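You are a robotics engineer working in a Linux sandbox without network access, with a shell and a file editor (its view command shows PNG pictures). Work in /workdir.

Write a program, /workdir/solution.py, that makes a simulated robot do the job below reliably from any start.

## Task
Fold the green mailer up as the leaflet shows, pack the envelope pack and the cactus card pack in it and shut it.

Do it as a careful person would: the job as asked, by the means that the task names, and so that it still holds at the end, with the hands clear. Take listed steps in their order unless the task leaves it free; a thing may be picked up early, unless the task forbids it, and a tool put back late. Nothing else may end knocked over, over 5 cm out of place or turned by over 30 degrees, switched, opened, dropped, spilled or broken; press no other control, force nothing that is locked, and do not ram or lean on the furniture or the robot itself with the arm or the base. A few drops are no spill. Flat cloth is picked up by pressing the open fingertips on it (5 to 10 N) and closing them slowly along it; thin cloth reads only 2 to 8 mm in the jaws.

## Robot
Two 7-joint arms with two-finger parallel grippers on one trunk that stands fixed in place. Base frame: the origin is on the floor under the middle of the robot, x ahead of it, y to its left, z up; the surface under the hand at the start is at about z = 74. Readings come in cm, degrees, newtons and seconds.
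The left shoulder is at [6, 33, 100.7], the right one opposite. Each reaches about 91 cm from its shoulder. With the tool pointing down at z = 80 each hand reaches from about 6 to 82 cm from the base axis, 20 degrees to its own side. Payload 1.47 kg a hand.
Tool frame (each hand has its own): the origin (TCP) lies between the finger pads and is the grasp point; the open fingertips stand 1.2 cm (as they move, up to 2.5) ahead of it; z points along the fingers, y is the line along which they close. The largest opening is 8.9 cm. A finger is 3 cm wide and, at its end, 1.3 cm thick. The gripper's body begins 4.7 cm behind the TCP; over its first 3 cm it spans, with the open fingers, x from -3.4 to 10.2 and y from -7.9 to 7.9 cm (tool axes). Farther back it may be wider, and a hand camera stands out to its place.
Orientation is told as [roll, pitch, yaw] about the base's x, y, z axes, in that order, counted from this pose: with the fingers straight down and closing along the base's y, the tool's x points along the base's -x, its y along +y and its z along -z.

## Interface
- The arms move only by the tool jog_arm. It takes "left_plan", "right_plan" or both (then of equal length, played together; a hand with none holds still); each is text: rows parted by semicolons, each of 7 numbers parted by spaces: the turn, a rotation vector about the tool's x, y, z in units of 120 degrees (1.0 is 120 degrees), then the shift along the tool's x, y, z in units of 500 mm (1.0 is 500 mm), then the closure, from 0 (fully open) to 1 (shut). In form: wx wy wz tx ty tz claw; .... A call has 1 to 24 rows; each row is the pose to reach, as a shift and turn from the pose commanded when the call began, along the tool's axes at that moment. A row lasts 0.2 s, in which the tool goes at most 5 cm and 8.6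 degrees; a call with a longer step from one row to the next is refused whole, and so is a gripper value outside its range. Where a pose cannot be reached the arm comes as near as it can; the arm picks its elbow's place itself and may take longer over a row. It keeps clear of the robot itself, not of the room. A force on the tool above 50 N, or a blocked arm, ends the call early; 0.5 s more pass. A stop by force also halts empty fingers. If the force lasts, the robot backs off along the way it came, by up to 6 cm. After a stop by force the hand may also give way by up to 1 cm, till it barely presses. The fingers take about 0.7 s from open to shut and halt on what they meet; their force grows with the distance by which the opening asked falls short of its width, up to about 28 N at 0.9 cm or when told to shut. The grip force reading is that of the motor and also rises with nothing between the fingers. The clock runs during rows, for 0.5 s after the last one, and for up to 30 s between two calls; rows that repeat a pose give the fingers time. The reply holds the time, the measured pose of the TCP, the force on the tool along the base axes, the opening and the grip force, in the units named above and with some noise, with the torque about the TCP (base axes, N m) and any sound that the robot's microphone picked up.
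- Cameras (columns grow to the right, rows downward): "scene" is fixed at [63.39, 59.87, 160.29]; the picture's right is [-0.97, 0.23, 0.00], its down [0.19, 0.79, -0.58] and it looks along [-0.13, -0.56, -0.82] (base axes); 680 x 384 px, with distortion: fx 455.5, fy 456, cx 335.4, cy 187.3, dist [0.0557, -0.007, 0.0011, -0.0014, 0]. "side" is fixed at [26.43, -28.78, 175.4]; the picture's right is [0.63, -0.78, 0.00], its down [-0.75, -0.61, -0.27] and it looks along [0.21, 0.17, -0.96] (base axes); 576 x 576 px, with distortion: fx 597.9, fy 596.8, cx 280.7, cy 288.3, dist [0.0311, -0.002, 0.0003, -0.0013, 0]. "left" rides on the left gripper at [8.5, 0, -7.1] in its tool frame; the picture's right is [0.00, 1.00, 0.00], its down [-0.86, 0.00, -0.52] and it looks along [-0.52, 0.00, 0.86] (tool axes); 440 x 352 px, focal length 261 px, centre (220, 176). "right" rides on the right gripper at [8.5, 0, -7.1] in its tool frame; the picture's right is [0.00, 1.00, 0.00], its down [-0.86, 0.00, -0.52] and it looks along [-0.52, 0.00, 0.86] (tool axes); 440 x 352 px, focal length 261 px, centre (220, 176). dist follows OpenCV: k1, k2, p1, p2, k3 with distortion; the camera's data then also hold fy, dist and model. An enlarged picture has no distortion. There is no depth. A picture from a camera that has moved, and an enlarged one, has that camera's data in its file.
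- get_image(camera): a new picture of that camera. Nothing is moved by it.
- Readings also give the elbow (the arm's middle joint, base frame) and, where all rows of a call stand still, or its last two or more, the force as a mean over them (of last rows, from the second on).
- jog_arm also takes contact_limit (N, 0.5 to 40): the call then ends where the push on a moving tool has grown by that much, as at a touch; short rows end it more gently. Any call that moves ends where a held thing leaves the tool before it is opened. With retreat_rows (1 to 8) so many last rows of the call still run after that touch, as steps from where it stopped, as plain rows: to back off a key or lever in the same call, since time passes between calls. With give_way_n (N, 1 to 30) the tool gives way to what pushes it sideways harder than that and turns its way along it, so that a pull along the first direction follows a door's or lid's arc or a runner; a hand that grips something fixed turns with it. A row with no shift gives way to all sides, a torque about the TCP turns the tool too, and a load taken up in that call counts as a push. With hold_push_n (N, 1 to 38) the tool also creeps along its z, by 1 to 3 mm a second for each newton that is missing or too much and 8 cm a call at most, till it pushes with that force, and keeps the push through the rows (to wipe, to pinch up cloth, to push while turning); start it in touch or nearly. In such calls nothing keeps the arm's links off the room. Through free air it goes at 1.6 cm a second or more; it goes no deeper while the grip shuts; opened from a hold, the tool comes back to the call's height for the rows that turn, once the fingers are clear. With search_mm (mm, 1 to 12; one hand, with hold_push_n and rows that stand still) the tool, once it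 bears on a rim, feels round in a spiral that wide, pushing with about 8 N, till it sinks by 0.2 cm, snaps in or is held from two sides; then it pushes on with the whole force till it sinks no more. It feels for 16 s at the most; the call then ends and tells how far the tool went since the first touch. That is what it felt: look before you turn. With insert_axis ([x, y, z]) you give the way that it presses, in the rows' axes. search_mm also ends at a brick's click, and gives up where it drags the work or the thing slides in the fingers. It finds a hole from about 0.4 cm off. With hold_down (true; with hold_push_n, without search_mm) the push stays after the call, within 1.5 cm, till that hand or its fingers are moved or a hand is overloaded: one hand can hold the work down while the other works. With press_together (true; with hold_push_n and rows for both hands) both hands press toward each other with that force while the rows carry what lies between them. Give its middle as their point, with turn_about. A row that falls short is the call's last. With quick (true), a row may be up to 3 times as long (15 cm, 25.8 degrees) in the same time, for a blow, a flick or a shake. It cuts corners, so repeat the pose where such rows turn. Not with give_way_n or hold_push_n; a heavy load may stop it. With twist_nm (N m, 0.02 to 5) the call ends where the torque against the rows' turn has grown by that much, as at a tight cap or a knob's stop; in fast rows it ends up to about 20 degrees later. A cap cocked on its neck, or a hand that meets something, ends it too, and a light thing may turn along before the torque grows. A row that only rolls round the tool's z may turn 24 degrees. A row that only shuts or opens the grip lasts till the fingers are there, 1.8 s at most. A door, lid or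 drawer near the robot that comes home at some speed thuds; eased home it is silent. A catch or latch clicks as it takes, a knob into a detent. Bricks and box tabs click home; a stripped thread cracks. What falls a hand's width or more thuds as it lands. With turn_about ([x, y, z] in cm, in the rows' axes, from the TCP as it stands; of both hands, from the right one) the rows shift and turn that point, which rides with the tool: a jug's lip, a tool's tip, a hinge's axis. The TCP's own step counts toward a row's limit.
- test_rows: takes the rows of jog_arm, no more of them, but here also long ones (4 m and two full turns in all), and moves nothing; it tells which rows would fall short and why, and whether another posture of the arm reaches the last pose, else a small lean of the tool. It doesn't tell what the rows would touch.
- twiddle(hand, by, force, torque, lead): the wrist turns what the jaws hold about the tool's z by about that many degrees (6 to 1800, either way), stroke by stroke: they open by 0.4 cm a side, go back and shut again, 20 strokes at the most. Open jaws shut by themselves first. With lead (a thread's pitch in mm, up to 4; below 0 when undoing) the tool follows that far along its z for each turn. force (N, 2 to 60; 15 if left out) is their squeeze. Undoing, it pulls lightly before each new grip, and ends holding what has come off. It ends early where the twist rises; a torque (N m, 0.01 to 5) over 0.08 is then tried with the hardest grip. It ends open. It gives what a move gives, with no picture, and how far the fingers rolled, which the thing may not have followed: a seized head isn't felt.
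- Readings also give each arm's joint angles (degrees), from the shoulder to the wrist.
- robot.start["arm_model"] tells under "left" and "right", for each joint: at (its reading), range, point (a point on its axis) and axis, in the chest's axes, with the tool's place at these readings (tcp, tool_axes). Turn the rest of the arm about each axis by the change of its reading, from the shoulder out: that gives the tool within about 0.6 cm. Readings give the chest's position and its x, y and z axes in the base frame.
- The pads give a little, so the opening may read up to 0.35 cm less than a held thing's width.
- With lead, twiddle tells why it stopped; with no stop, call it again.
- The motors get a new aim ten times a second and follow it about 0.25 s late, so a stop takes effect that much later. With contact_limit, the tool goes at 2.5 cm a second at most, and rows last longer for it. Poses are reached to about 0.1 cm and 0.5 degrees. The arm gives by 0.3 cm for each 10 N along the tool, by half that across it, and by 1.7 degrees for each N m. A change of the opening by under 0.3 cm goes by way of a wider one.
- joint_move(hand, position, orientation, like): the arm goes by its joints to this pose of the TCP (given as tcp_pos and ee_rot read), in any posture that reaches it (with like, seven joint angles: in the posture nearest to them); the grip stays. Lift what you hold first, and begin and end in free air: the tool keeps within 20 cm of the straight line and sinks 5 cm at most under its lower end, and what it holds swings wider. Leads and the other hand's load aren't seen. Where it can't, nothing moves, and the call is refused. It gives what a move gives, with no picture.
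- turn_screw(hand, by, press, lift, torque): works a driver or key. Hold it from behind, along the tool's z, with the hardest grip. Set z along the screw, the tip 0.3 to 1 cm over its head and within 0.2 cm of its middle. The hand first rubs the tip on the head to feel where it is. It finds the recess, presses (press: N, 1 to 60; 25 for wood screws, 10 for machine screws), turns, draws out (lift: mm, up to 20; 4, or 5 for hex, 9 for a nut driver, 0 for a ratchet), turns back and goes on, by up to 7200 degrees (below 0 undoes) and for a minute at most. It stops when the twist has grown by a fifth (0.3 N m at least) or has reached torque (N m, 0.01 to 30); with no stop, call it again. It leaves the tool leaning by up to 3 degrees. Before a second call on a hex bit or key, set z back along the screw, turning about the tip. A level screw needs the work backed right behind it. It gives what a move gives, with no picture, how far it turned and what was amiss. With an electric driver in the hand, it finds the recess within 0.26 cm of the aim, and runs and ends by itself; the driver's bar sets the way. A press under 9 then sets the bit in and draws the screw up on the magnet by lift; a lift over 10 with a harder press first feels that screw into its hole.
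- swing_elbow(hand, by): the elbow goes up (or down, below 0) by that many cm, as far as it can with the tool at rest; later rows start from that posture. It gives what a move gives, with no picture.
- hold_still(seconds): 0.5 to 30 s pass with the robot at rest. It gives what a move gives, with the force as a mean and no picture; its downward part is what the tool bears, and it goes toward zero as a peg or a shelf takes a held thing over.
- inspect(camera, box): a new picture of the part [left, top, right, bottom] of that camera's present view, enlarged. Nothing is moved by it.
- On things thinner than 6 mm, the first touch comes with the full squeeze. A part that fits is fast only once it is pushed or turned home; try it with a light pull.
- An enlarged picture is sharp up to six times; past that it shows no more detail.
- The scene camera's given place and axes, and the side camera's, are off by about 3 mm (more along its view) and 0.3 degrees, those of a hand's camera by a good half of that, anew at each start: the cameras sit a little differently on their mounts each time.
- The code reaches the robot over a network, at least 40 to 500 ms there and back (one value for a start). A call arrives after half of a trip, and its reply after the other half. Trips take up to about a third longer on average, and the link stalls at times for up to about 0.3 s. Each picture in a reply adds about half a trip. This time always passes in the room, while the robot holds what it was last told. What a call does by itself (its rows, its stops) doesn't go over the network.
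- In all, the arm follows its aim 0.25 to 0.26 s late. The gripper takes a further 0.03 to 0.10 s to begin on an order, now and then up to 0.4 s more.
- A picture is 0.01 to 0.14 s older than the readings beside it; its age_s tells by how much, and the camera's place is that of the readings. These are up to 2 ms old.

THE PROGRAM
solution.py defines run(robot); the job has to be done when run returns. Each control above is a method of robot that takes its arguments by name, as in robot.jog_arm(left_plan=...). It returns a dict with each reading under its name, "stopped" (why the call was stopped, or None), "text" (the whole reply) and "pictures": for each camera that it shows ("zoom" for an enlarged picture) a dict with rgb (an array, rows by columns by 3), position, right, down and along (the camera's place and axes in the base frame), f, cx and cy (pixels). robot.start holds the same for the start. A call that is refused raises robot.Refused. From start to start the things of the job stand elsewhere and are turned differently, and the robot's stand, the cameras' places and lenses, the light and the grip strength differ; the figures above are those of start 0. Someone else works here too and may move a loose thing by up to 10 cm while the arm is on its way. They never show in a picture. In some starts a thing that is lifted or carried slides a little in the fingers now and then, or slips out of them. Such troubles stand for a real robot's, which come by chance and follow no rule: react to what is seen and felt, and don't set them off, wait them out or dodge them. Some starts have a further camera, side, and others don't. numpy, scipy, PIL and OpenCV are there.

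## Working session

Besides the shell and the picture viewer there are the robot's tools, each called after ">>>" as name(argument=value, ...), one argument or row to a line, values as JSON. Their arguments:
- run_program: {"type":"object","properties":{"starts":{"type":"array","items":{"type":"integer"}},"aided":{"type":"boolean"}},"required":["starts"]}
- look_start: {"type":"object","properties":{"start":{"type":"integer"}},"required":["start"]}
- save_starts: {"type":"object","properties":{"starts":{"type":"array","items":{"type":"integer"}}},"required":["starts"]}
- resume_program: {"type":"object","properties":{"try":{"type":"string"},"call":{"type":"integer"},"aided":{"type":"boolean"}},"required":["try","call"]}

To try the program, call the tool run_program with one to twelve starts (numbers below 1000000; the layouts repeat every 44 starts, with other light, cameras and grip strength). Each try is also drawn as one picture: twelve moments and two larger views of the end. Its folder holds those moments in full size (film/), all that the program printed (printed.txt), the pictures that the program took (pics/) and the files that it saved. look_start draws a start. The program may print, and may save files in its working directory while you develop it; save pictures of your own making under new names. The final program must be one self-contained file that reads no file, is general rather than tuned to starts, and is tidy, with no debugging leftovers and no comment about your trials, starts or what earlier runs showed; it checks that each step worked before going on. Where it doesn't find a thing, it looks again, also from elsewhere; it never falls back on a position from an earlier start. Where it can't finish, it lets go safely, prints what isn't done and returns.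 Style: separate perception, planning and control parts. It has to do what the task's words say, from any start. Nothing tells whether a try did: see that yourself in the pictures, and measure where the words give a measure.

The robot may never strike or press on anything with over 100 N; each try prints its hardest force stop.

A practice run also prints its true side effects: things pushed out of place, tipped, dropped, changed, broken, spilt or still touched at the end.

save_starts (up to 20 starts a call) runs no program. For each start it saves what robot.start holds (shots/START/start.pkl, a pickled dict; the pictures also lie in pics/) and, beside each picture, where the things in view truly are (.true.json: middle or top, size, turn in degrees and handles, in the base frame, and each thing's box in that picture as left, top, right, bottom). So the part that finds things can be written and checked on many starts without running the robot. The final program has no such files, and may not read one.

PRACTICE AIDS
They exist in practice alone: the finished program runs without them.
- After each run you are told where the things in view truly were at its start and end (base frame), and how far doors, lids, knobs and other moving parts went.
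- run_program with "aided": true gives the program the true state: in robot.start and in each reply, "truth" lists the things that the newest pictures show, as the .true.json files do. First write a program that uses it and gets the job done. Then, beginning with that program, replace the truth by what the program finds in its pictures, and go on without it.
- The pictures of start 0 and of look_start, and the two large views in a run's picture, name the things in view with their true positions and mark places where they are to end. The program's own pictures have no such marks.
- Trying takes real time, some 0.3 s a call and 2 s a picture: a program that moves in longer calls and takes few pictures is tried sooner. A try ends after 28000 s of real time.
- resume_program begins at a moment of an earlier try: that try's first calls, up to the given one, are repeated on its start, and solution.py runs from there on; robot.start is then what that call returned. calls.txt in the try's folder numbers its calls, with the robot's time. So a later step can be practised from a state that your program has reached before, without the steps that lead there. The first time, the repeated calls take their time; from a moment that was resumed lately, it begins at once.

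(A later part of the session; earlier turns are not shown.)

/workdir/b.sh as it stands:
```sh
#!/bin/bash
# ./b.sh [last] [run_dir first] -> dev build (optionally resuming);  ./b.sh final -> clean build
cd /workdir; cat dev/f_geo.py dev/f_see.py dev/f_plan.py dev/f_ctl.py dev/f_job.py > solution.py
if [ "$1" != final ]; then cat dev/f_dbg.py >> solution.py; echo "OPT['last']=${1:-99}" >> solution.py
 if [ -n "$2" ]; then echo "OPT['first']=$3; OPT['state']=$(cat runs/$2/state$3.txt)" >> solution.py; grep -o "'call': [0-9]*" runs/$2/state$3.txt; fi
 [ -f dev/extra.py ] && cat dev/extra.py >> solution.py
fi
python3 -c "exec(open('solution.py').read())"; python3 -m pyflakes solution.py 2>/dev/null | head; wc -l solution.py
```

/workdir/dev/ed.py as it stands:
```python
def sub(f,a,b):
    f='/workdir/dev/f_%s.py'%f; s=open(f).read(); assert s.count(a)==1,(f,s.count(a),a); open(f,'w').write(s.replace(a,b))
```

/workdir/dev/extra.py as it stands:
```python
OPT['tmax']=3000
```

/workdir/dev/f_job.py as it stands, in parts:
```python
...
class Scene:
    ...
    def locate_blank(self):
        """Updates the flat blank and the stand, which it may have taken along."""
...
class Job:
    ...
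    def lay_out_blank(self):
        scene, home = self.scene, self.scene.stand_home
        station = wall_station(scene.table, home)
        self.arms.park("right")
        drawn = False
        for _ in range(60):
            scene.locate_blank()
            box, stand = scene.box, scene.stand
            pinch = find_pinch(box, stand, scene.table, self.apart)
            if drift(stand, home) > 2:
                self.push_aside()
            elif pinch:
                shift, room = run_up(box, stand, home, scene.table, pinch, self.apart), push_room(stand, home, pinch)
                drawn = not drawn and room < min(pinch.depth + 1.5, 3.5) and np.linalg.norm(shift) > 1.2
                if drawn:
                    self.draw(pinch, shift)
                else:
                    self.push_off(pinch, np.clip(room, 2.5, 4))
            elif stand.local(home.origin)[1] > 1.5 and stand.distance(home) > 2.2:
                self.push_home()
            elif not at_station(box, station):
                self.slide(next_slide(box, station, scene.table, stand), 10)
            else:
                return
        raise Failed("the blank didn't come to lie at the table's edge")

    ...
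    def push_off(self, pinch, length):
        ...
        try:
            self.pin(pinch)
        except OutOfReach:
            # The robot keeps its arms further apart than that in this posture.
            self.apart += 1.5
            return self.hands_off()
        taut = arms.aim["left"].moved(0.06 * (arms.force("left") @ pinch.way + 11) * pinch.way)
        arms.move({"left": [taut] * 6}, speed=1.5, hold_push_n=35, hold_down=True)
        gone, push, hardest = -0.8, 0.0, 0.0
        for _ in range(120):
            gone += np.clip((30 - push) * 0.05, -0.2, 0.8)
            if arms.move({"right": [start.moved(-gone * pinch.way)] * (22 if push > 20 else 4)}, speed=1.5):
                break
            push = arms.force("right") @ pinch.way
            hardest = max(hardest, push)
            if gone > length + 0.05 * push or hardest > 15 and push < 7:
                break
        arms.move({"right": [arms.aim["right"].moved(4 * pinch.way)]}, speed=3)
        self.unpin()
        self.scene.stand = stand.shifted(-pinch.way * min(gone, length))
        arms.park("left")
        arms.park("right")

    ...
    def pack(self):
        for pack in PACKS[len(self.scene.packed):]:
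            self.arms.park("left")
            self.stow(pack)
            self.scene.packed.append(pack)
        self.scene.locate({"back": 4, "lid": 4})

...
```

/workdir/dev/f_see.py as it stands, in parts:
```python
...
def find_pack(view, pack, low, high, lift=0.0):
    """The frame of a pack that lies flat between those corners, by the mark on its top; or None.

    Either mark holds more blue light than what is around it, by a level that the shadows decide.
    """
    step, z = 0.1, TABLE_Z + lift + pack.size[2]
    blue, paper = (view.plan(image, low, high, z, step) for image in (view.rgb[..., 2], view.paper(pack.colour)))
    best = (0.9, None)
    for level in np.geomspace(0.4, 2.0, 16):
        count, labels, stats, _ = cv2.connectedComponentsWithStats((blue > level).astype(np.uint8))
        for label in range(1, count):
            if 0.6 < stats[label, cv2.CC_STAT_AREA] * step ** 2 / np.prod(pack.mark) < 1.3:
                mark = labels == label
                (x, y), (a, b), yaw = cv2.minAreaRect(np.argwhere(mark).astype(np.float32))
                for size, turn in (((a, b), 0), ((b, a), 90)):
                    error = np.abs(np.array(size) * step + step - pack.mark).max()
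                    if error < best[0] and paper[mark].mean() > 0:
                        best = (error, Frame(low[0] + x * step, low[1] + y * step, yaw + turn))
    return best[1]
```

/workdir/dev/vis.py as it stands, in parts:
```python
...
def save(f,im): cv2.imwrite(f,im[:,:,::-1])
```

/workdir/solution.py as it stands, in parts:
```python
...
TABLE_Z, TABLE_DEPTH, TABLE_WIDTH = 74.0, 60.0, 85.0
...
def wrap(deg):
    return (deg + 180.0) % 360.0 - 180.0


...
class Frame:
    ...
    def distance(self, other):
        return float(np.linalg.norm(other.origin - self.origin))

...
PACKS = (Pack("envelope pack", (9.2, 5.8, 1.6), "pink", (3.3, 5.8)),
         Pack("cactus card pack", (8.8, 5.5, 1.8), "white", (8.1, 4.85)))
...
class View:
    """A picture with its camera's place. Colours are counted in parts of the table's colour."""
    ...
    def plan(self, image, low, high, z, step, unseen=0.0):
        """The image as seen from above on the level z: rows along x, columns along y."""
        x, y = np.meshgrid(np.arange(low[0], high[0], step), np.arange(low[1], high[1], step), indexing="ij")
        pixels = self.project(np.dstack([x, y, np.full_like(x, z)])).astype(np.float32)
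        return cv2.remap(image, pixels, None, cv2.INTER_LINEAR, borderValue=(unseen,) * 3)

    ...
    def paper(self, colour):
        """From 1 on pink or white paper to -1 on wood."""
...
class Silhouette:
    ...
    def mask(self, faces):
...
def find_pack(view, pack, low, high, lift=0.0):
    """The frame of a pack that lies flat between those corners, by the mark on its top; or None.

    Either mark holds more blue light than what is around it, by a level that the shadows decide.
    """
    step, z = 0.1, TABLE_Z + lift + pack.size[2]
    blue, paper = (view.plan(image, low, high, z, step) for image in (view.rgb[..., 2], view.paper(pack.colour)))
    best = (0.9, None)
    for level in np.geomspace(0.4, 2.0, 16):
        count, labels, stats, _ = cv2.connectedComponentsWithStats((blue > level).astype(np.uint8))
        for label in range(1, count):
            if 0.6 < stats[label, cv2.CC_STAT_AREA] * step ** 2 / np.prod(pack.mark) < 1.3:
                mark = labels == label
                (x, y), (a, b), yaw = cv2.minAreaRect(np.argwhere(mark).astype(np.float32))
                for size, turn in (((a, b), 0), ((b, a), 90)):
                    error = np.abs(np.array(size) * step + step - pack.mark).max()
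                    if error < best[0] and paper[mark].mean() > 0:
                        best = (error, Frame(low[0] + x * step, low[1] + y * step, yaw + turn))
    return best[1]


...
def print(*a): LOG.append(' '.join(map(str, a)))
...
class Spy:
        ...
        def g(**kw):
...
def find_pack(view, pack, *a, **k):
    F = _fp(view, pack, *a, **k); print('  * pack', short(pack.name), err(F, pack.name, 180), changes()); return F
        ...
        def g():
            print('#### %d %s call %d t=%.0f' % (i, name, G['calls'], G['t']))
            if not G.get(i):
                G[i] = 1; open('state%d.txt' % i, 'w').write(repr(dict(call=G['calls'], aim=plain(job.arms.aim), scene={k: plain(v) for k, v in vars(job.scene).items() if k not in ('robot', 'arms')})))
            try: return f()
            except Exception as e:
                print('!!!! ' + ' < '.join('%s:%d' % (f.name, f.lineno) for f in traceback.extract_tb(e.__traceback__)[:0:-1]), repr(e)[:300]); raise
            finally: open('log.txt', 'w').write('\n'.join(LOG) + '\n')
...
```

```bash
cd /workdir && ls runs/061_start21/pics | grep png | tail -32 | tr '\n' ' '; grep -c "pack ep none" runs/06*/log.txt runs/059*/log.txt; grep -c "pack ccp none" runs/06*/log.txt runs/059*/log.txt; cat runs/061_start21/pics/$(ls runs/061_start21/pics | grep json | tail -1) | head -30
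```

```text
298_left.png 327_left.png 328_right.png 333_right.png 350_left.png 351_right.png 356_right.png 359_right.png 363_right.png 367_right.png 371_right.png 374_right.png 378_right.png 381_right.png 392_left.png 393_right.png 398_right.png 401_right.png 405_right.png 408_right.png 415_right.png 420_right.png 424_right.png 427_right.png 437_right.png 442_right.png 448_left.png 449_right.png 454_left.png 465_right.png 497_left.png 498_right.png runs/060_start11/log.txt:3
runs/060_start13/log.txt:1
runs/060_start18/log.txt:1
runs/060_start8/log.txt:1
runs/061_start20/log.txt:1
runs/061_start21/log.txt:6
runs/061_start22/log.txt:1
runs/061_start23/log.txt:1
runs/059_start13/log.txt:1
runs/059_start15/log.txt:1
runs/059_start17/log.txt:1
runs/059_start19/log.txt:1
runs/060_start11/log.txt:0
runs/060_start13/log.txt:0
runs/060_start18/log.txt:0
runs/060_start8/log.txt:0
runs/061_start20/log.txt:0
runs/061_start21/log.txt:0
runs/061_start22/log.txt:0
runs/061_start23/log.txt:0
runs/059_start13/log.txt:0
runs/059_start15/log.txt:0
runs/059_start17/log.txt:0
runs/059_start19/log.txt:0
{"position": [46.25, -11.44, 123.97], "right": [-0.0004, -1.0, 0.0007], "down": [-1.0, 0.0004, -0.004], "along": [0.004, -0.0007, -1.0], "f": 261.2, "cx": 220.0, "cy": 176.0, "age_s": 0.097}
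```

```bash
cd /workdir && python3 - <<'EOF'
from PIL import Image
import glob
n=['363_right','371_right','408_right','415_right','420_right','442_right']
W=Image.new('RGB',(1320,704))
for i,k in enumerate(n): W.paste(Image.open(f'runs/061_start21/pics/{k}.png'),(440*(i%3),352*(i//3)))
W.save('/tmp/m.png')
EOF
```

```text
(no output)
```

View /tmp/m.png

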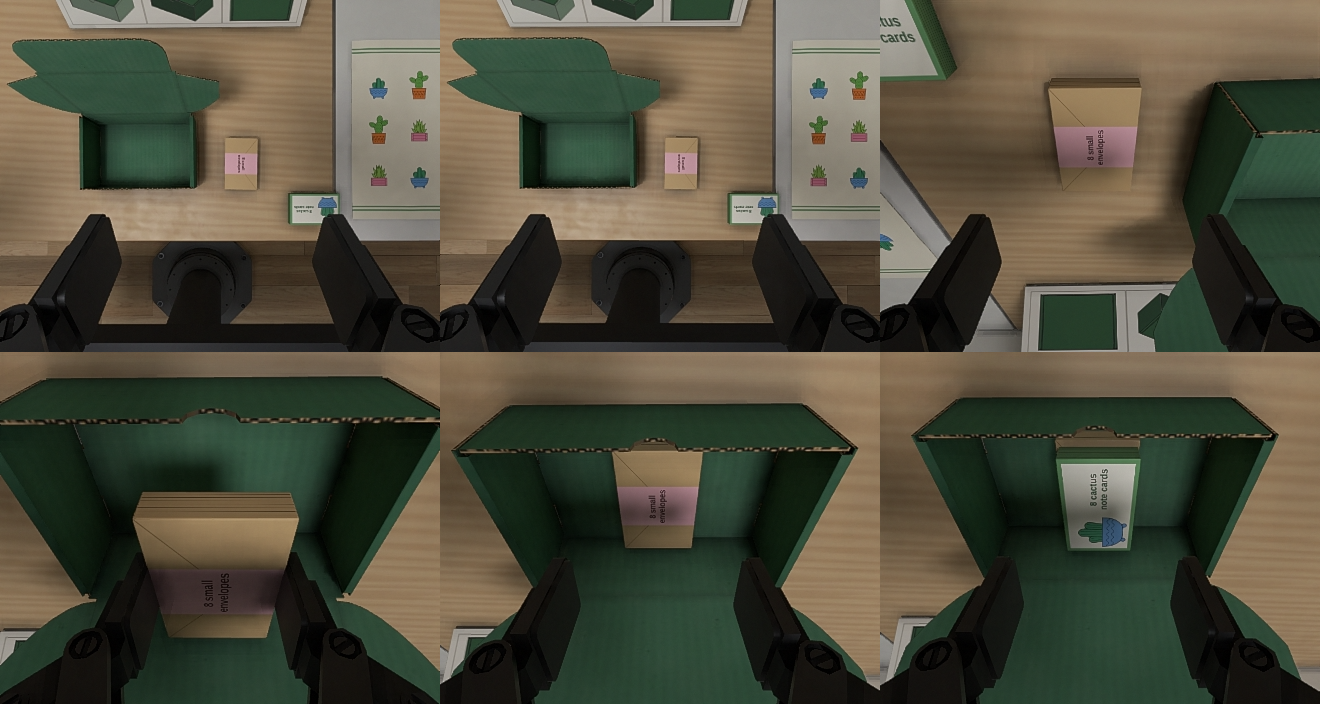

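```bash
cd /workdir && cat > dev/pk.py <<'EOF'
import json,glob,sys
from PIL import Image
exec(open('/workdir/solution.py').read().split('# ======== development')[0])
def load(p,wood=None):
    j=json.load(open(p[:-4]+'.json')); j['rgb']=np.array(Image.open(p).convert('RGB')); return View(j,wood)
def wood_of(run):
    return load(sorted(glob.glob(run+'/pics/*_right.png'))[1]).wood
EOF
ls runs/061_start21/pics | grep png | head -5; python3 - <<'EOF'
exec(open('/workdir/dev/pk.py').read())
run='runs/061_start21'; w=wood_of(run); T=[]
for k in ('359','367','374','381','408','420'):
    v=load(f'{run}/pics/{k}_right.png',w); c=(49.2,-11.9) if k!='420' else (51.7,5.4)
    lo,hi=np.array(c)-8,np.array(c)+8
    P=lambda im: v.plan(im,lo,hi,TABLE_Z+1.6,0.1)
    b=P(v.rgb[...,2]); r=P(np.log(v.rgb[...,2]/v.rgb[...,1])); p=P(v.paper('pink')); g=P(np.log(v.rgb[...,1]/v.rgb[...,0]))
    T.append(np.vstack([np.clip(b/2,0,1),np.clip(r+.3,0,1),np.clip(g+.5,0,1),(p+1)/2]))
    print(k,'band',r[75:85,60:70].mean(),g[75:85,60:70].mean(),b[75:85,55:105].mean(axis=0)[::8],'brown',r[45:55,70:90].mean(),b[45:55,70:90].mean(),'wood',r[:10].mean(),b[:10].mean())
Image.fromarray((np.hstack(T)*255).astype(np.uint8)).save('/tmp/m.png')
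EOF
```

```text
000_left.png
000_right.png
000_scene.png
000_side.png
006_left.png
359 band 0.30017808 -0.1104305 [1.0450623 1.1005026 1.1248378 1.1414049 1.1446806 1.2138323 1.3628076] brown -0.06798896 1.0129331 wood -0.0025176003 0.99032575
367 band 0.2985532 -0.11380022 [0.918795   0.9669288  0.9868523  0.99654806 0.98361766 1.0989637
 1.2241259 ] brown -0.07265238 0.9087723 wood -0.0050463234 0.89301944
374 band 0.30054417 -0.11242876 [1.0672767 1.1017662 1.1274513 1.1390615 1.1395518 1.2319951 1.3549516] brown -0.06720835 1.0135608 wood -0.0015940726 0.9896606
381 band 0.29761514 -0.11022931 [1.0264392 1.0456173 1.0809942 1.014893  1.0927564 1.241696  1.3731261] brown -0.06963703 1.0027481 wood 0.0005596353 0.9923722
408 band 0.30228025 -0.11577183 [0.9518832 1.0031242 1.0321211 1.0286462 1.0377688 1.1272978 1.2653315] brown -0.07274996 0.9213567 wood -0.0054486273 0.8985936
420 band 0.27137733 -0.088843316 [0.6734507  0.73071104 0.78176045 0.7127055  0.74214756 0.9048975
 1.087198  ] brown -0.076088876 0.8832463 wood -0.02161145 0.5781704
```

View /tmp/m.png

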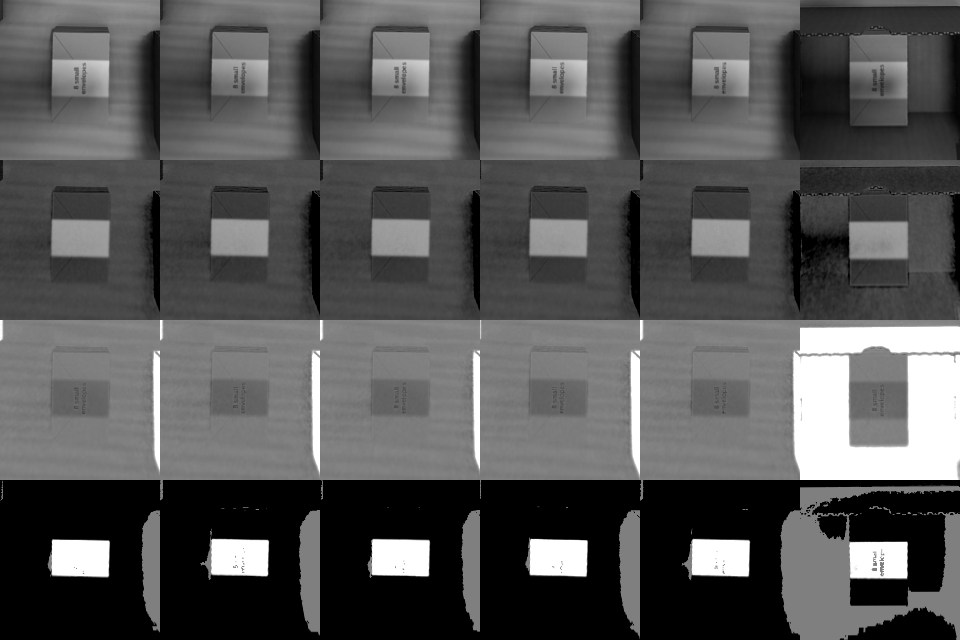

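```bash
cd /workdir && cp solution.py /tmp/old_solution.py && cat > /tmp/e4.py <<'EOF'
exec(open('/workdir/dev/ed.py').read())
sub('see','''    Either mark holds more blue light than what is around it, by a level that the shadows decide.
    """''','''    A mark stands out by its hue, or by holding more blue light than what is around it.
    """''')
sub('see','''    for level in np.geomspace(0.4, 2.0, 16):
        count, labels, stats, _ = cv2.connectedComponentsWithStats((blue > level).astype(np.uint8))
''','''    for mask in (paper > 0.2, *(blue > level for level in np.geomspace(0.4, 2.0, 16))):
        count, labels, stats, _ = cv2.connectedComponentsWithStats(mask.astype(np.uint8))
''')
EOF
python3 /tmp/e4.py; ./b.sh; python3 - <<'EOF'
exec(open('/tmp/old_solution.py').read().split('# ======== development')[0]); old=find_pack
exec(open('/workdir/dev/pk.py').read())
import collections
for run in sorted(glob.glob('runs/06[01]_*')+glob.glob('runs/059_start1[579]')):
    w=wood_of(run); C=collections.Counter(); D=[]; new=[]
    for p in sorted(glob.glob(run+'/pics/*_right.png'))[1:]:
        v=load(p,w)
        if v.position[2]>112: lo,hi=(30,-45),(80,20)
        else:
            c=v.position+v.axes[:,2]*(v.position[2]-75)/-v.axes[2,2]; lo,hi=c[:2]-14,c[:2]+14
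        for P in PACKS:
            a,b=old(v,P,lo,hi),find_pack(v,P,lo,hi)
            C[P.name[0],bool(a),bool(b)]+=1
            if a and b: D.append((a.distance(b),abs(wrap(2*(a.yaw-b.yaw))/2)))
            if b and not a: new.append((p[-13:-10],P.name[0],*np.round(b.origin[:2],1).tolist(),round(b.yaw)))
    print(run[5:],'both',C['e',True,True],C['c',True,True],'lost',C['e',True,False]+C['c',True,False],'maxdiff',np.max(D,axis=0).round(1),new)
EOF
```

```text
1788 solution.py
059_start15 both 13 14 lost 0 maxdiff [0.3 1.2] [('380', 'e', 50.0, 2.8, 177)]
059_start17 both 13 14 lost 0 maxdiff [0.1 1.4] [('354', 'e', 50.4, 2.6, -180)]
059_start19 both 12 16 lost 0 maxdiff [0.3 0. ] [('351', 'e', 50.7, 2.8, -180)]
060_start11 both 14 16 lost 0 maxdiff [0.5 1.8] [('031', 'e', 50.2, -14.3, 69), ('039', 'e', 50.1, -14.3, 69), ('546', 'e', 55.4, 3.1, -180)]
060_start13 both 21 20 lost 0 maxdiff [0.3 2.1] []
060_start18 both 12 14 lost 0 maxdiff [0.2 0.1] [('757', 'e', 51.1, 2.5, -180)]
060_start8 both 17 18 lost 0 maxdiff [0.3 0.3] [('360', 'e', 51.0, 2.8, -180)]
061_start20 both 12 16 lost 0 maxdiff [0.1 0.2] [('565', 'e', 51.3, 1.8, -180)]
061_start21 both 21 23 lost 0 maxdiff [0.2 1.6] [('094', 'c', 36.0, 29.9, 90), ('359', 'e', 49.0, -11.9, -180), ('367', 'e', 48.9, -12.0, 179), ('374', 'e', 48.9, -11.9, 179), ('381', 'e', 49.0, -12.1, -180), ('401', 'e', 49.1, -12.0, 179), ('420', 'e', 51.7, 5.2, -180)]
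061_start22 both 12 12 lost 0 maxdiff [0.1 0.4] [('271', 'e', 47.9, 3.0, 179)]
061_start23 both 12 14 lost 0 maxdiff [0.1 0. ] [('464', 'e', 50.8, 3.0, 0)]
```

```bash
cd /workdir && cat > /tmp/e5.py <<'EOF'
exec(open('/workdir/dev/ed.py').read())
sub('see','''    A mark stands out by its hue, or by holding more blue light than what is around it.
    """''','''    Either mark holds more blue light than what is around it; the pink one also keeps its hue in shadow.
    """''')
sub('see','''    best = (0.9, None)
    for mask in (paper > 0.2, *(blue > level for level in np.geomspace(0.4, 2.0, 16))):
''','''    masks = [blue > level for level in np.geomspace(0.4, 2.0, 16)]
    if pack.colour == "pink":
        masks.append(paper > 0.2)
    best = (0.9, None)
    for mask in masks:
''')
EOF
python3 /tmp/e5.py; sed -n '39,165p' runs/061_start22/log.txt | grep -v "\* fit\|\* stand" | cut -c1-150 | awk 'NR%2==1 || /pinch/' | head -70; grep -n "off:\|pin:\|pinch\|hands_off" runs/061_start20/log.txt | sed -n 3,12p | cut -c1-250
```

```text
  * pinch t=88 way 175 depth 8.7 middle 1.9 hold [13.1 -3.9] dist 25
54 99s push_off:1331 R(7.6,18.0,2.0)w0.0 
58 105s pin:1310 L(13.6,-4.2,0.1)w0.0 
63 113s push_off:1344 L(13.7,-4.3,0.1)w0.0F(-12,4,35) R(6.9,20.1,2.2)w0.0 
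65 117s push_off:1344 L(13.6,-4.3,0.1)w0.0F(-11,5,34) R(6.8,20.2,2.0)w0.0F(7,-16,7) 
67 124s push_off:1344 L(13.6,-4.5,0.2)w0.0F(-9,9,34) R(6.7,20.3,2.1)w0.0F(7,-23,9) 
69 134s push_off:1344 L(13.7,-4.4,0.1)w0.0F(-7,12,33) R(6.6,20.6,2.0)w0.0F(6,-24,9) 
71 144s push_off:1344 L(13.9,-4.4,0.2)w0.0F(-6,14,34) R(6.4,20.8,2.1)w0.0F(7,-25,9) 
73 154s push_off:1344 L(13.9,-4.6,0.1)w0.0F(-7,14,36) R(6.5,21.0,2.1)w0.0F(5,-25,8) ML(68.3,-15.6,87.3|-79) 
75 164s push_off:1344 L(13.9,-4.9,0.2)w0.0F(-4,15,35) R(6.4,21.1,2.0)w0.0F(5,-25,10) 
77 174s push_off:1344 L(14.1,-4.7,0.0)w0.0F(-4,15,34) R(6.0,21.5,2.0)w0.0F(4,-26,9) 
79 184s push_off:1344 L(14.2,-5.1,0.1)w0.0F(-3,15,34) R(6.0,21.5,2.1)w0.0F(5,-27,10) 
81 194s push_off:1344 L(14.3,-5.3,0.1)w0.0F(-3,14,34) R(6.0,21.6,2.0)w0.0F(5,-27,10) GM(37.6,15.6,74.2|-107/1) 
83 197s unpin:1313 L(14.5,-5.4,1.2)w0.0 GM(36.8,16.0,74.2|-108/1) ML(68.2,-15.7,87.3|-80) 
87 203s push_off:1354 R(6.6,20.9,30.9)w0.0 GM(37.3,16.1,74.2|-110/1) 
  * pinch t=211 way 171 depth 7.9 middle 1.6 hold [13.1 -2.3] dist 25
97 221s push_off:1331 R(6.0,18.6,2.0)w0.0 
99 224s pin:1309 L(13.3,-3.2,20.9)w8.9 GM(38.9,15.7,74.3|-117/1) ML(67.4,-18.7,87.3|-80) 
105 233s push_off:1340 L(13.3,-3.0,0.2)w0.0F(-13,3,34) 
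107 237s push_off:1344 L(13.2,-3.1,0.1)w0.0F(-10,3,34) R(4.2,20.4,2.2)w0.0F(-0,-5,3) 
109 241s push_off:1344 L(13.2,-2.9,0.2)w0.0F(-8,6,34) R(3.5,20.8,1.9)w0.0F(7,-21,8) 
111 251s push_off:1344 L(13.3,-3.0,0.0)w0.0F(-7,12,34) R(3.3,21.0,2.1)w0.0F(5,-23,7) 
113 261s push_off:1344 L(13.5,-3.0,0.1)w0.0F(-5,14,35) R(3.2,21.1,2.1)w0.0F(5,-24,7) 
115 271s push_off:1344 L(13.7,-3.4,0.1)w0.0F(-4,15,33) R(3.6,21.2,2.2)w0.0F(5,-26,8) 
117 281s push_off:1344 L(13.7,-3.6,0.2)w0.0F(-4,16,34) R(3.4,21.4,2.1)w0.0F(4,-26,7) GM(40.2,14.8,74.3|-116/1) 
119 291s push_off:1344 L(13.9,-3.8,0.1)w0.0F(-3,16,34) R(3.3,21.4,2.1)w0.0F(4,-27,8) 
121 301s push_off:1344 L(14.0,-4.0,0.1)w0.0F(-3,16,34) R(3.5,21.6,2.2)w0.0F(4,-26,8) GM(40.7,14.9,74.2|-116/1) 
123 304s unpin:1313 L(14.3,-4.1,0.7)w0.0 GM(40.1,15.1,74.3|-118/1) 
125 309s push_off:1353 L(-16.8,-16.9,30.0)w0.0 GM(40.6,15.1,74.3|-119/1) 
128 316s push_off:1354 R(49.0,21.9,30.0)w0.0 GM(41.5,15.2,74.3|-122/1) 
  * pinch t=321 way 173 depth 9.1 middle 1.3 hold [19.2 -2.8] dist 27
135 330s push_off:1330 R(8.8,14.2,20.7)w0.0 GM(43.6,15.4,74.3|-128/1) ML(69.6,-21.4,87.3|-78) 
138 333s push_off:1332 R(5.9,19.1,1.9)w0.0 GM(44.2,15.5,74.3|-129/2) 
141 339s pin:1310 L(21.6,-2.4,0.1)w0.0 GM(45.3,15.7,74.4|-132/2) 
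146 347s push_off:1344 L(21.9,-1.9,0.1)w0.0F(-12,-1,34) R(4.8,19.2,2.2)w0.0 
148 350s push_off:1344 L(21.8,-1.9,0.1)w0.0F(-11,-1,35) R(3.7,19.7,2.1)w0.0F(8,-8,5) 
150 354s push_off:1344 L(21.9,-1.9,0.2)w0.0F(-10,4,33) R(3.5,20.0,2.0)w0.0F(14,-18,6) 
152 364s push_off:1344 L(22.0,-2.0,0.2)w0.0F(-11,11,34) R(3.4,20.3,2.1)w0.0F(11,-21,6) 
154 374s push_off:1344 L(22.2,-2.4,0.1)w0.0F(-11,13,35) R(3.7,20.4,2.2)w0.0F(10,-22,7) tf=3 
156 378s unpin:1313 L(22.4,-2.7,0.9)w0.0 GM(45.7,15.3,74.3|-132/1) 
158 382s push_off:1353 L(-7.5,-24.3,29.9)w0.0 GM(46.3,15.6,74.3|-134/1) 
163 392s look:1090 L(5.9,2.7,42.4)w0.0 GM(48.0,16.4,74.3|-138/1) 
  * pinch t=394 way 174 depth 11.6 middle 1.2 hold [19.6 -3.2] dist 27
166 397s push_off:1329 L(-1.4,-26.0,30.9)w8.9 GM(49.2,16.9,74.4|-141/2) 
170 403s push_off:1331 R(8.4,18.9,2.1)w0.0 GM(50.8,17.4,74.5|-145/2) 
172 406s pin:1309 L(23.1,-1.7,20.8)w8.9 GM(51.7,17.6,74.5|-147/2) 
174 410s pin:1310 L(24.2,-1.4,0.0)w0.0 GM(52.8,17.8,74.5|-149/2) 
177 414s pin:1310 L(25.5,-0.2,0.0)w0.0F(3,-10,27) GM(54.2,18.0,74.5|-153/2) 
179 418s push_off:1344 L(27.2,1.1,0.0)w0.0F(-14,-7,34) R(7.6,19.7,2.0)w0.0 GM(56.0,18.2,74.7|-157/4) row=3 rbe=3 rfe=3 
181 422s push_off:1344 L(31.5,3.8,0.0)w0.0F(-12,-9,34) R(7.9,20.3,2.0)w0.0 GM(60.8,18.4,74.7|-165/3) ML(71.5,-22.4,87.3|-79) 
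183 425s push_off:1344 L(33.4,4.3,0.0)w0.0F(-12,-9,33) R(8.2,20.3,2.1)w0.0F(4,-2,2) 
185 428s unpin:1313 L(34.2,3.9,1.2)w0.0 
  * pinch t=443 way 171 depth 17.4 middle 1.0 hold [19.6 -3.2] dist 27
199 453s push_off:1331 R(10.1,20.2,1.8)w0.0 
203 459s pin:1310 L(19.8,-3.4,0.3)w0.0 
208 468s push_off:1344 L(19.7,-3.5,0.2)w0.0F(-3,-2,36) R(8.2,20.7,2.2)w0.0 
210 471s push_off:1344 L(19.8,-3.5,0.2)w0.0F(-3,-1,36) R(7.9,20.8,2.0)w0.0F(11,-6,5) 
212 475s push_off:1344 L(20.0,-3.3,0.2)w0.0F(-3,1,35) R(7.7,21.4,2.2)w0.0F(14,-12,7) 
214 478s push_off:1350 L(20.2,-3.2,0.1)w0.0F(-3,2,33) R(10.6,21.5,1.9)w0.0 
  * pinch t=495 way 168 depth 17.4 middle 1.0 hold [19.6 -3.2] dist 27
39:51 82s unpin:1313 L(-11.1,-3.8,1.7)w0.0 GM(38.0,25.6,74.1|-73) 
42:  * pinch t=87 way 180 depth 3.9 middle 2.3 hold [10.8 -8.9] dist 27
43:58 94s push_off:1330 R(8.2,11.8,21.0)w7.1 ML(68.6,1.7,87.3|-88) 
44:60 97s push_off:1331 R(9.1,16.9,2.1)w0.0 
45:61 98s push_off:1332 R(9.6,17.7,2.1)w0.0 
46:63 102s pin:1309 L(10.6,-8.9,12.2)w4.4q35,-20,3,151,2,49,111 left hand out of reach, approached as far as the arm can: row 2 (row 2: the arm would meet the other arm; shor
47:64 102s hands_off:1205 L(10.6,-8.8,12.6)w6.4 
48:65 104s hands_off:1206 L(10.7,-9.0,20.7)w6.4 
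49:66 106s hands_off:1205 R(9.6,17.6,2.1)w2.0 
50:67 107s hands_off:1206 R(12.6,11.9,6.5)w2.0 
```

```bash
cd /workdir && cat > /tmp/e6.py <<'EOF'
exec(open('/workdir/dev/ed.py').read())
sub('job','''        gone, push, hardest = -0.8, 0.0, 0.0
''','''        gone, push, hardest, slack = -0.8, 0.0, 0.0, 0.0
''')
sub('job','''            hardest = max(hardest, push)
            if gone > length + 0.05 * push or hardest > 15 and push < 7:
''','''            if push > 8 and hardest < 20:
                # The blank follows the stand till the left arm is taut.
                slack = np.clip(gone - 1.8, 0, 2)
            hardest = max(hardest, push)
            if gone > length + slack + 0.05 * push or hardest > 15 and push < 7:
''')
sub('job','''for _ in range(60):
            scene.locate_blank()''','''for _ in range(90):
            scene.locate_blank()''')
EOF
python3 /tmp/e6.py; echo "OPT['tmax']=3600" > dev/extra.py; ./b.sh && python3 dev/mock.py 2>&1 | tail -2
```

```text
1794 solution.py
The mailer is folded, packed and shut.
  calls 357 t=751 []
```

>>> run_program(
  starts=[24,25,26,27],
  aided=true,
)

```text
start 24: the program ran to its end; ended at 996 s after 502 calls; force stops 2, the hardest at 50 N; side effects: none; picture: runs/062_start24/film.png
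truly, at the start (base frame, cm): green mailer middle [44.0, 18.5, 74.1], turned 17.0 degrees; envelope pack middle [40.1, -1.1, 74.8], turned -174.0 degrees; green mailer inside top [43.9, 18.9, 74.2], turned 17.0 degrees; cactus card pack middle [34.4, -26.2, 74.9], turned 33.0 degrees; mailer leaflet middle [66.5, -8.2, 87.3], turned -96.0 degrees; green mailer back wall middle [41.4, 27.0, 74.1], turned to 0.3 degrees (shut 90.0, open 0.0); green mailer right back ear middle [52.4, 30.1, 74.1], turned to -0.0 degrees (shut 90.0, open 0.0); green mailer lid middle [38.9, 35.3, 74.1], turned to 0.1 degrees (shut 90.0, open 0.0); green mailer right outer wall middle [55.6, 22.0, 74.1], turned to -0.0 degrees (shut 90.0, open 0.0); green mailer right lid wing middle [48.9, 38.6, 74.1], turned to -0.0 degrees (shut 90.0, open 0.0); green mailer right wall top middle [58.6, 23.0, 74.1], turned to -0.0 degrees (shut 90.0, open 0.0); green mailer left back ear middle [30.5, 23.5, 74.1], turned to 0.0 degrees (shut 90.0, open 0.0); green mailer right inner wall middle [61.7, 23.9, 74.1], turned to -0.0 degrees (shut 90.0, open 0.0); green mailer front wall middle [46.5, 10.1, 74.2], turned to 0.5 degrees (shut 90.0, open 0.0); green mailer right front ear middle [57.4, 13.5, 74.3], turned to 1.9 degrees (shut 90.0, open 0.0); green mailer left lid wing middle [28.8, 32.5, 74.1], turned to 0.1 degrees (shut 90.0, open 0.0)
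truly, at the end (base frame, cm): green mailer middle [47.9, 3.1, 74.1], turned -89.0 degrees; envelope pack middle [48.8, 3.1, 75.0], turned 0.0 degrees; green mailer inside top [48.3, 3.1, 74.2], turned -89.0 degrees; cactus card pack middle [48.5, 3.0, 76.7], turned -180.0 degrees; green mailer left wall top middle [47.8, 12.0, 80.1], turned to 88.1 degrees (shut 90.0, open 0.0); tea towel middle [45.5, -59.8, 74.1]; green mailer left front ear middle [44.5, 11.9, 77.0], turned to 89.5 degrees (shut 90.0, open 0.0); green mailer left outer wall middle [47.8, 12.2, 77.1], turned to 89.5 degrees (shut 90.0, open 0.0); green mailer left inner wall middle [47.8, 11.7, 77.2], turned to 91.3 degrees (shut 90.0, open 0.0); green mailer left lid wing middle [48.1, 10.8, 77.7], turned to 103.2 degrees (shut 90.0, open 0.0); green mailer left back ear middle [51.2, 12.0, 77.1], turned to 89.5 degrees (shut 90.0, open 0.0); green mailer right wall top middle [48.0, -5.8, 80.1], turned to 88.9 degrees (shut 90.0, open 0.0); green mailer right front ear middle [44.7, -5.8, 77.0], turned to 89.5 degrees (shut 90.0, open 0.0); green mailer right outer wall middle [48.0, -6.0, 77.1], turned to 89.5 degrees (shut 90.0, open 0.0)
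truly, parts that move: green mailer back wall turns from 90 (shut) to 0 (open) degrees: 0.3 at the start, 0 to 0.3 on the way, 0 at the end; green mailer right back ear turns from 90 (shut) to 0 (open) degrees: -0 at the start, -0 to -0 on the way, -0 at the end; green mailer lid turns from 90 (shut) to 0 (open) degrees: 0.1 at the start, 0 to 0.1 on the way, 0 at the end; green mailer right outer wall turns from 90 (shut) to 0 (open) degrees: -0 at the start, -0 to -0 on the way, -0 at the end; green mailer right lid wing turns from 90 (shut) to 0 (open) degrees: -0 at the start, -0 to -0 on the way, -0 at the end; green mailer right wall top turns from 90 (shut) to 0 (open) degrees: -0 at the start, -0 to -0 on the way, -0 at the end; green mailer left back ear turns from 90 (shut) to 0 (open) degrees: 0 at the start, 0 to 0.1 on the way, 0.1 at the end; green mailer right inner wall turns from 90 (shut) to 0 (open) degrees: -0 at the start, -0 to -0 on the way, -0 at the end
The mailer is folded, packed and shut.

start 25: the program ran to its end; ended at 1222 s after 490 calls; force stops 0; side effects: none; picture: runs/062_start25/film.png
truly, at the start (base frame, cm): green mailer middle [56.4, 10.9, 74.2], turned -48.0 degrees; envelope pack middle [61.0, -10.8, 74.8], turned 168.0 degrees; green mailer inside top [56.7, 11.2, 74.3], turned -48.0 degrees; cactus card pack middle [54.9, -21.2, 74.9], turned 176.0 degrees; green mailer left front ear middle [42.3, 13.6, 74.1], turned to 0.2 degrees (shut 90.0, open 0.0); green mailer left wall top middle [46.2, 22.3, 74.2], turned to -0.1 degrees (shut 90.0, open 0.0); green mailer left outer wall middle [48.4, 19.9, 74.2], turned to -0.0 degrees (shut 90.0, open 0.0); green mailer left inner wall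 middle [44.1, 24.7, 74.2], turned to 0.1 degrees (shut 90.0, open 0.0); green mailer left back ear middle [55.3, 25.2, 74.3], turned to -0.0 degrees (shut 90.0, open 0.0); green mailer front wall middle [49.9, 5.0, 74.1], turned to 0.9 degrees (shut 90.0, open 0.0); green mailer back wall middle [63.0, 16.8, 74.3], turned to -1.1 degrees (shut 90.0, open 0.0); green mailer right front ear middle [57.6, -3.4, 74.1], turned to 0.3 degrees (shut 90.0, open 0.0); green mailer left lid wing middle [62.6, 30.6, 74.2], turned to -0.0 degrees (shut 90.0, open 0.0); green mailer right outer wall middle [64.5, 1.9, 74.2], turned to 0.0 degrees (shut 90.0, open 0.0); green mailer lid middle [69.5, 22.6, 74.2], turned to -0.4 degrees (shut 90.0, open 0.0); green mailer right wall top middle [66.7, -0.5, 74.2], turned to 0.2 degrees (shut 90.0, open 0.0)
truly, at the end (base frame, cm): green mailer middle [52.0, 3.4, 74.1], turned -85.0 degrees; envelope pack middle [53.1, 3.5, 75.0], turned 5.0 degrees; green mailer inside top [52.4, 3.5, 74.2], turned -85.0 degrees; cactus card pack middle [53.0, 3.4, 76.7], turned 5.0 degrees; green mailer left wall top middle [51.2, 12.3, 80.1], turned to 87.7 degrees (shut 90.0, open 0.0); green mailer left front ear middle [47.9, 12.0, 77.0], turned to 89.5 degrees (shut 90.0, open 0.0); green mailer left outer wall middle [51.2, 12.5, 77.1], turned to 89.5 degrees (shut 90.0, open 0.0); green mailer left inner wall middle [51.2, 12.0, 77.2], turned to 91.6 degrees (shut 90.0, open 0.0); green mailer left lid wing middle [51.6, 11.1, 77.7], turned to 103.2 degrees (shut 90.0, open 0.0); green mailer left back ear middle [54.6, 12.5, 77.1], turned to 89.5 degrees (shut 90.0, open 0.0); tea towel middle [55.5, -59.8, 74.1]
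truly, parts that move: green mailer left front ear turns from 90 (shut) to 0 (open) degrees: 0.2 at the start, 0.2 to 0.2 on the way, 0.2 at the end; green mailer left wall top turns from 90 (shut) to 0 (open) degrees: -0.1 at the start, -0.1 to -0.1 on the way, -0.1 at the end; green mailer left outer wall turns from 90 (shut) to 0 (open) degrees: -0 at the start, -0 to -0 on the way, -0 at the end; green mailer left inner wall turns from 90 (shut) to 0 (open) degrees: 0.1 at the start, 0.1 to 0.1 on the way, 0.1 at the end; green mailer left back ear turns from 90 (shut) to 0 (open) degrees: -0 at the start, -0 to -0 on the way, -0 at the end; green mailer front wall turns from 90 (shut) to 0 (open) degrees: 0.9 at the start, 0.9 to 0.9 on the way, 0.9 at the end; green mailer back wall turns from 90 (shut) to 0 (open) degrees: -1.1 at the start, -1.1 to -1.1 on the way, -1.1 at the end; green mailer right front ear turns from 90 (shut) to 0 (open) degrees: 0.3 at the start, 0.3 to 0.3 on the way, 0.3 at the end
The mailer is folded, packed and shut.

start 26: the program ran to its end; ended at 1028 s after 479 calls; force stops 0; side effects: none; picture: runs/062_start26/film.png
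truly, at the start (base frame, cm): green mailer middle [56.5, 4.9, 74.2], turned -39.0 degrees; envelope pack middle [62.2, -38.7, 74.8], turned -138.0 degrees; green mailer inside top [56.8, 5.2, 74.3], turned -39.0 degrees; cactus card pack middle [53.9, -20.7, 74.9], turned 79.0 degrees; green mailer left outer wall middle [47.1, 12.5, 74.2], turned to 0.1 degrees (shut 90.0, open 0.0); green mailer left wall top middle [44.6, 14.5, 74.2], turned to 0.0 degrees (shut 90.0, open 0.0); green mailer left front ear middle [42.2, 5.3, 74.1], turned to 0.2 degrees (shut 90.0, open 0.0); green mailer left inner wall middle [42.1, 16.5, 74.2], turned to 0.0 degrees (shut 90.0, open 0.0); green mailer left back ear middle [53.0, 18.9, 74.3], turned to -0.0 degrees (shut 90.0, open 0.0); green mailer front wall middle [51.1, -2.0, 74.1], turned to 1.0 degrees (shut 90.0, open 0.0); green mailer back wall middle [62.1, 11.9, 74.3], turned to -1.4 degrees (shut 90.0, open 0.0); green mailer left lid wing middle [59.4, 25.4, 74.2], turned to -0.0 degrees (shut 90.0, open 0.0); green mailer lid middle [67.5, 18.7, 74.2], turned to -0.3 degrees (shut 90.0, open 0.0); green mailer right outer wall middle [66.0, -2.6, 74.2], turned to 0.5 degrees (shut 90.0, open 0.0); green mailer right front ear middle [60.1, -9.0, 74.1], turned to 0.0 degrees (shut 90.0, open 0.0); green mailer right back ear middle [70.9, 4.6, 74.3], turned to -0.0 degrees (shut 90.0, open 0.0)
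truly, at the end (base frame, cm): green mailer middle [50.9, 3.1, 74.1], turned -87.0 degrees; envelope pack middle [51.6, 3.2, 75.0], turned 2.0 degrees; green mailer inside top [51.3, 3.2, 74.2], turned -87.0 degrees; cactus card pack middle [51.6, 3.3, 76.7], turned -177.0 degrees; green mailer left wall top middle [50.4, 12.0, 80.1], turned to 87.9 degrees (shut 90.0, open 0.0); green mailer left front ear middle [47.1, 11.8, 77.0], turned to 89.5 degrees (shut 90.0, open 0.0); green mailer left outer wall middle [50.4, 12.2, 77.1], turned to 89.5 degrees (shut 90.0, open 0.0); green mailer left inner wall middle [50.4, 11.7, 77.2], turned to 91.4 degrees (shut 90.0, open 0.0); green mailer left lid wing middle [50.8, 10.9, 77.7], turned to 103.2 degrees (shut 90.0, open 0.0); green mailer left back ear middle [53.8, 12.2, 77.1], turned to 89.5 degrees (shut 90.0, open 0.0); green mailer right wall top middle [51.3, -5.7, 80.1], turned to 89.1 degrees (shut 90.0, open 0.0); green mailer right front ear middle [48.0, -5.9, 77.0], turned to 89.5 degrees (shut 90.0, open 0.0)
truly, parts that move: green mailer left outer wall turns from 90 (shut) to 0 (open) degrees: 0.1 at the start, 0.1 to 0.1 on the way, 0.1 at the end; green mailer left wall top turns from 90 (shut) to 0 (open) degrees: 0 at the start, 0 to 0 on the way, 0 at the end; green mailer left front ear turns from 90 (shut) to 0 (open) degrees: 0.2 at the start, 0.2 to 0.2 on the way, 0.2 at the end; green mailer left inner wall turns from 90 (shut) to 0 (open) degrees: 0 at the start, 0 to 0 on the way, 0 at the end; green mailer left back ear turns from 90 (shut) to 0 (open) degrees: -0 at the start, -0 to -0 on the way, -0 at the end; green mailer front wall turns from 90 (shut) to 0 (open) degrees: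 1 at the start, 1 to 1 on the way, 1 at the end; green mailer back wall turns from 90 (shut) to 0 (open) degrees: -1.4 at the start, -1.4 to -1.3 on the way, -1.3 at the end; green mailer left lid wing turns from 90 (shut) to 0 (open) degrees: -0 at the start, -0 to -0 on the way, -0 at the end
The mailer is folded, packed and shut.

start 27: the program ran to its end; ended at 1139 s after 519 calls; force stops 0; side effects: none; picture: runs/062_start27/film.png
truly, at the start (base frame, cm): green mailer middle [57.3, 30.1, 74.1], turned -178.0 degrees; envelope pack middle [47.9, -26.3, 74.8], turned 176.0 degrees; green mailer inside top [57.4, 29.7, 74.2], turned -178.0 degrees; cactus card pack middle [48.4, -12.4, 74.9], turned -85.0 degrees; green mailer right wall top middle [42.0, 29.4, 74.1], turned to -0.0 degrees (shut 90.0, open 0.0); green mailer right inner wall middle [38.8, 29.3, 74.1], turned to -0.0 degrees (shut 90.0, open 0.0); green mailer right outer wall middle [45.3, 29.6, 74.1], turned to 0.2 degrees (shut 90.0, open 0.0); green mailer right back ear middle [46.3, 20.9, 74.1], turned to 0.1 degrees (shut 90.0, open 0.0); green mailer right front ear middle [45.6, 38.3, 74.1], turned to 0.3 degrees (shut 90.0, open 0.0); green mailer right lid wing middle [47.6, 11.9, 74.2], turned to -0.0 degrees (shut 90.0, open 0.0); green mailer back wall middle [57.7, 21.2, 74.1], turned to 0.2 degrees (shut 90.0, open 0.0); green mailer front wall middle [57.0, 38.9, 74.1], turned to 0.0 degrees (shut 90.0, open 0.0); green mailer tuck flap middle [58.4, 4.1, 74.2], turned to -0.0 degrees (shut 90.0, open 0.0); mailer leaflet middle [76.7, -6.9, 87.3], turned -97.0 degrees; green mailer lid middle [58.1, 12.5, 74.2], turned to 0.3 degrees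 (shut 90.0, open 0.0); green mailer left outer wall middle [69.4, 30.6, 74.1], turned to -0.0 degrees (shut 90.0, open 0.0)
truly, at the end (base frame, cm): green mailer middle [50.9, 3.4, 74.1], turned -87.0 degrees; envelope pack middle [51.4, 3.3, 75.0], turned 3.0 degrees; green mailer inside top [51.3, 3.5, 74.2], turned -87.0 degrees; cactus card pack middle [51.1, 3.4, 76.7], turned 2.0 degrees; green mailer left wall top middle [50.4, 12.3, 80.1], turned to 87.8 degrees (shut 90.0, open 0.0); green mailer left front ear middle [47.0, 12.1, 77.0], turned to 89.5 degrees (shut 90.0, open 0.0); green mailer left outer wall middle [50.4, 12.5, 77.1], turned to 89.5 degrees (shut 90.0, open 0.0); green mailer left inner wall middle [50.4, 12.0, 77.2], turned to 91.5 degrees (shut 90.0, open 0.0); green mailer left lid wing middle [50.9, 11.2, 77.7], turned to 103.2 degrees (shut 90.0, open 0.0); green mailer left back ear middle [53.8, 12.5, 77.1], turned to 89.5 degrees (shut 90.0, open 0.0); tea towel middle [60.5, -54.8, 74.1]; green mailer right wall top middle [51.4, -5.4, 80.1], turned to 89.8 degrees (shut 90.0, open 0.0)
truly, parts that move: green mailer right wall top turns from 90 (shut) to 0 (open) degrees: -0 at the start, -0 to -0 on the way, -0 at the end; green mailer right inner wall turns from 90 (shut) to 0 (open) degrees: -0 at the start, -0 to -0 on the way, -0 at the end; green mailer right outer wall turns from 90 (shut) to 0 (open) degrees: 0.2 at the start, 0.2 to 0.2 on the way, 0.2 at the end; green mailer right back ear turns from 90 (shut) to 0 (open) degrees: 0.1 at the start, 0.1 to 0.1 on the way, 0.1 at the end; green mailer right front ear turns from 90 (shut) to 0 (open) degrees: 0.3 at the start, 0.3 to 0.3 on the way, 0.3 at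 the end; green mailer right lid wing turns from 90 (shut) to 0 (open) degrees: -0 at the start, -0 to -0 on the way, -0 at the end; green mailer back wall turns from 90 (shut) to 0 (open) degrees: 0.2 at the start, 0.2 to 0.2 on the way, 0.2 at the end; green mailer front wall turns from 90 (shut) to 0 (open) degrees: 0 at the start, 0 to 0 on the way, -0 at the end
The mailer is folded, packed and shut.
```

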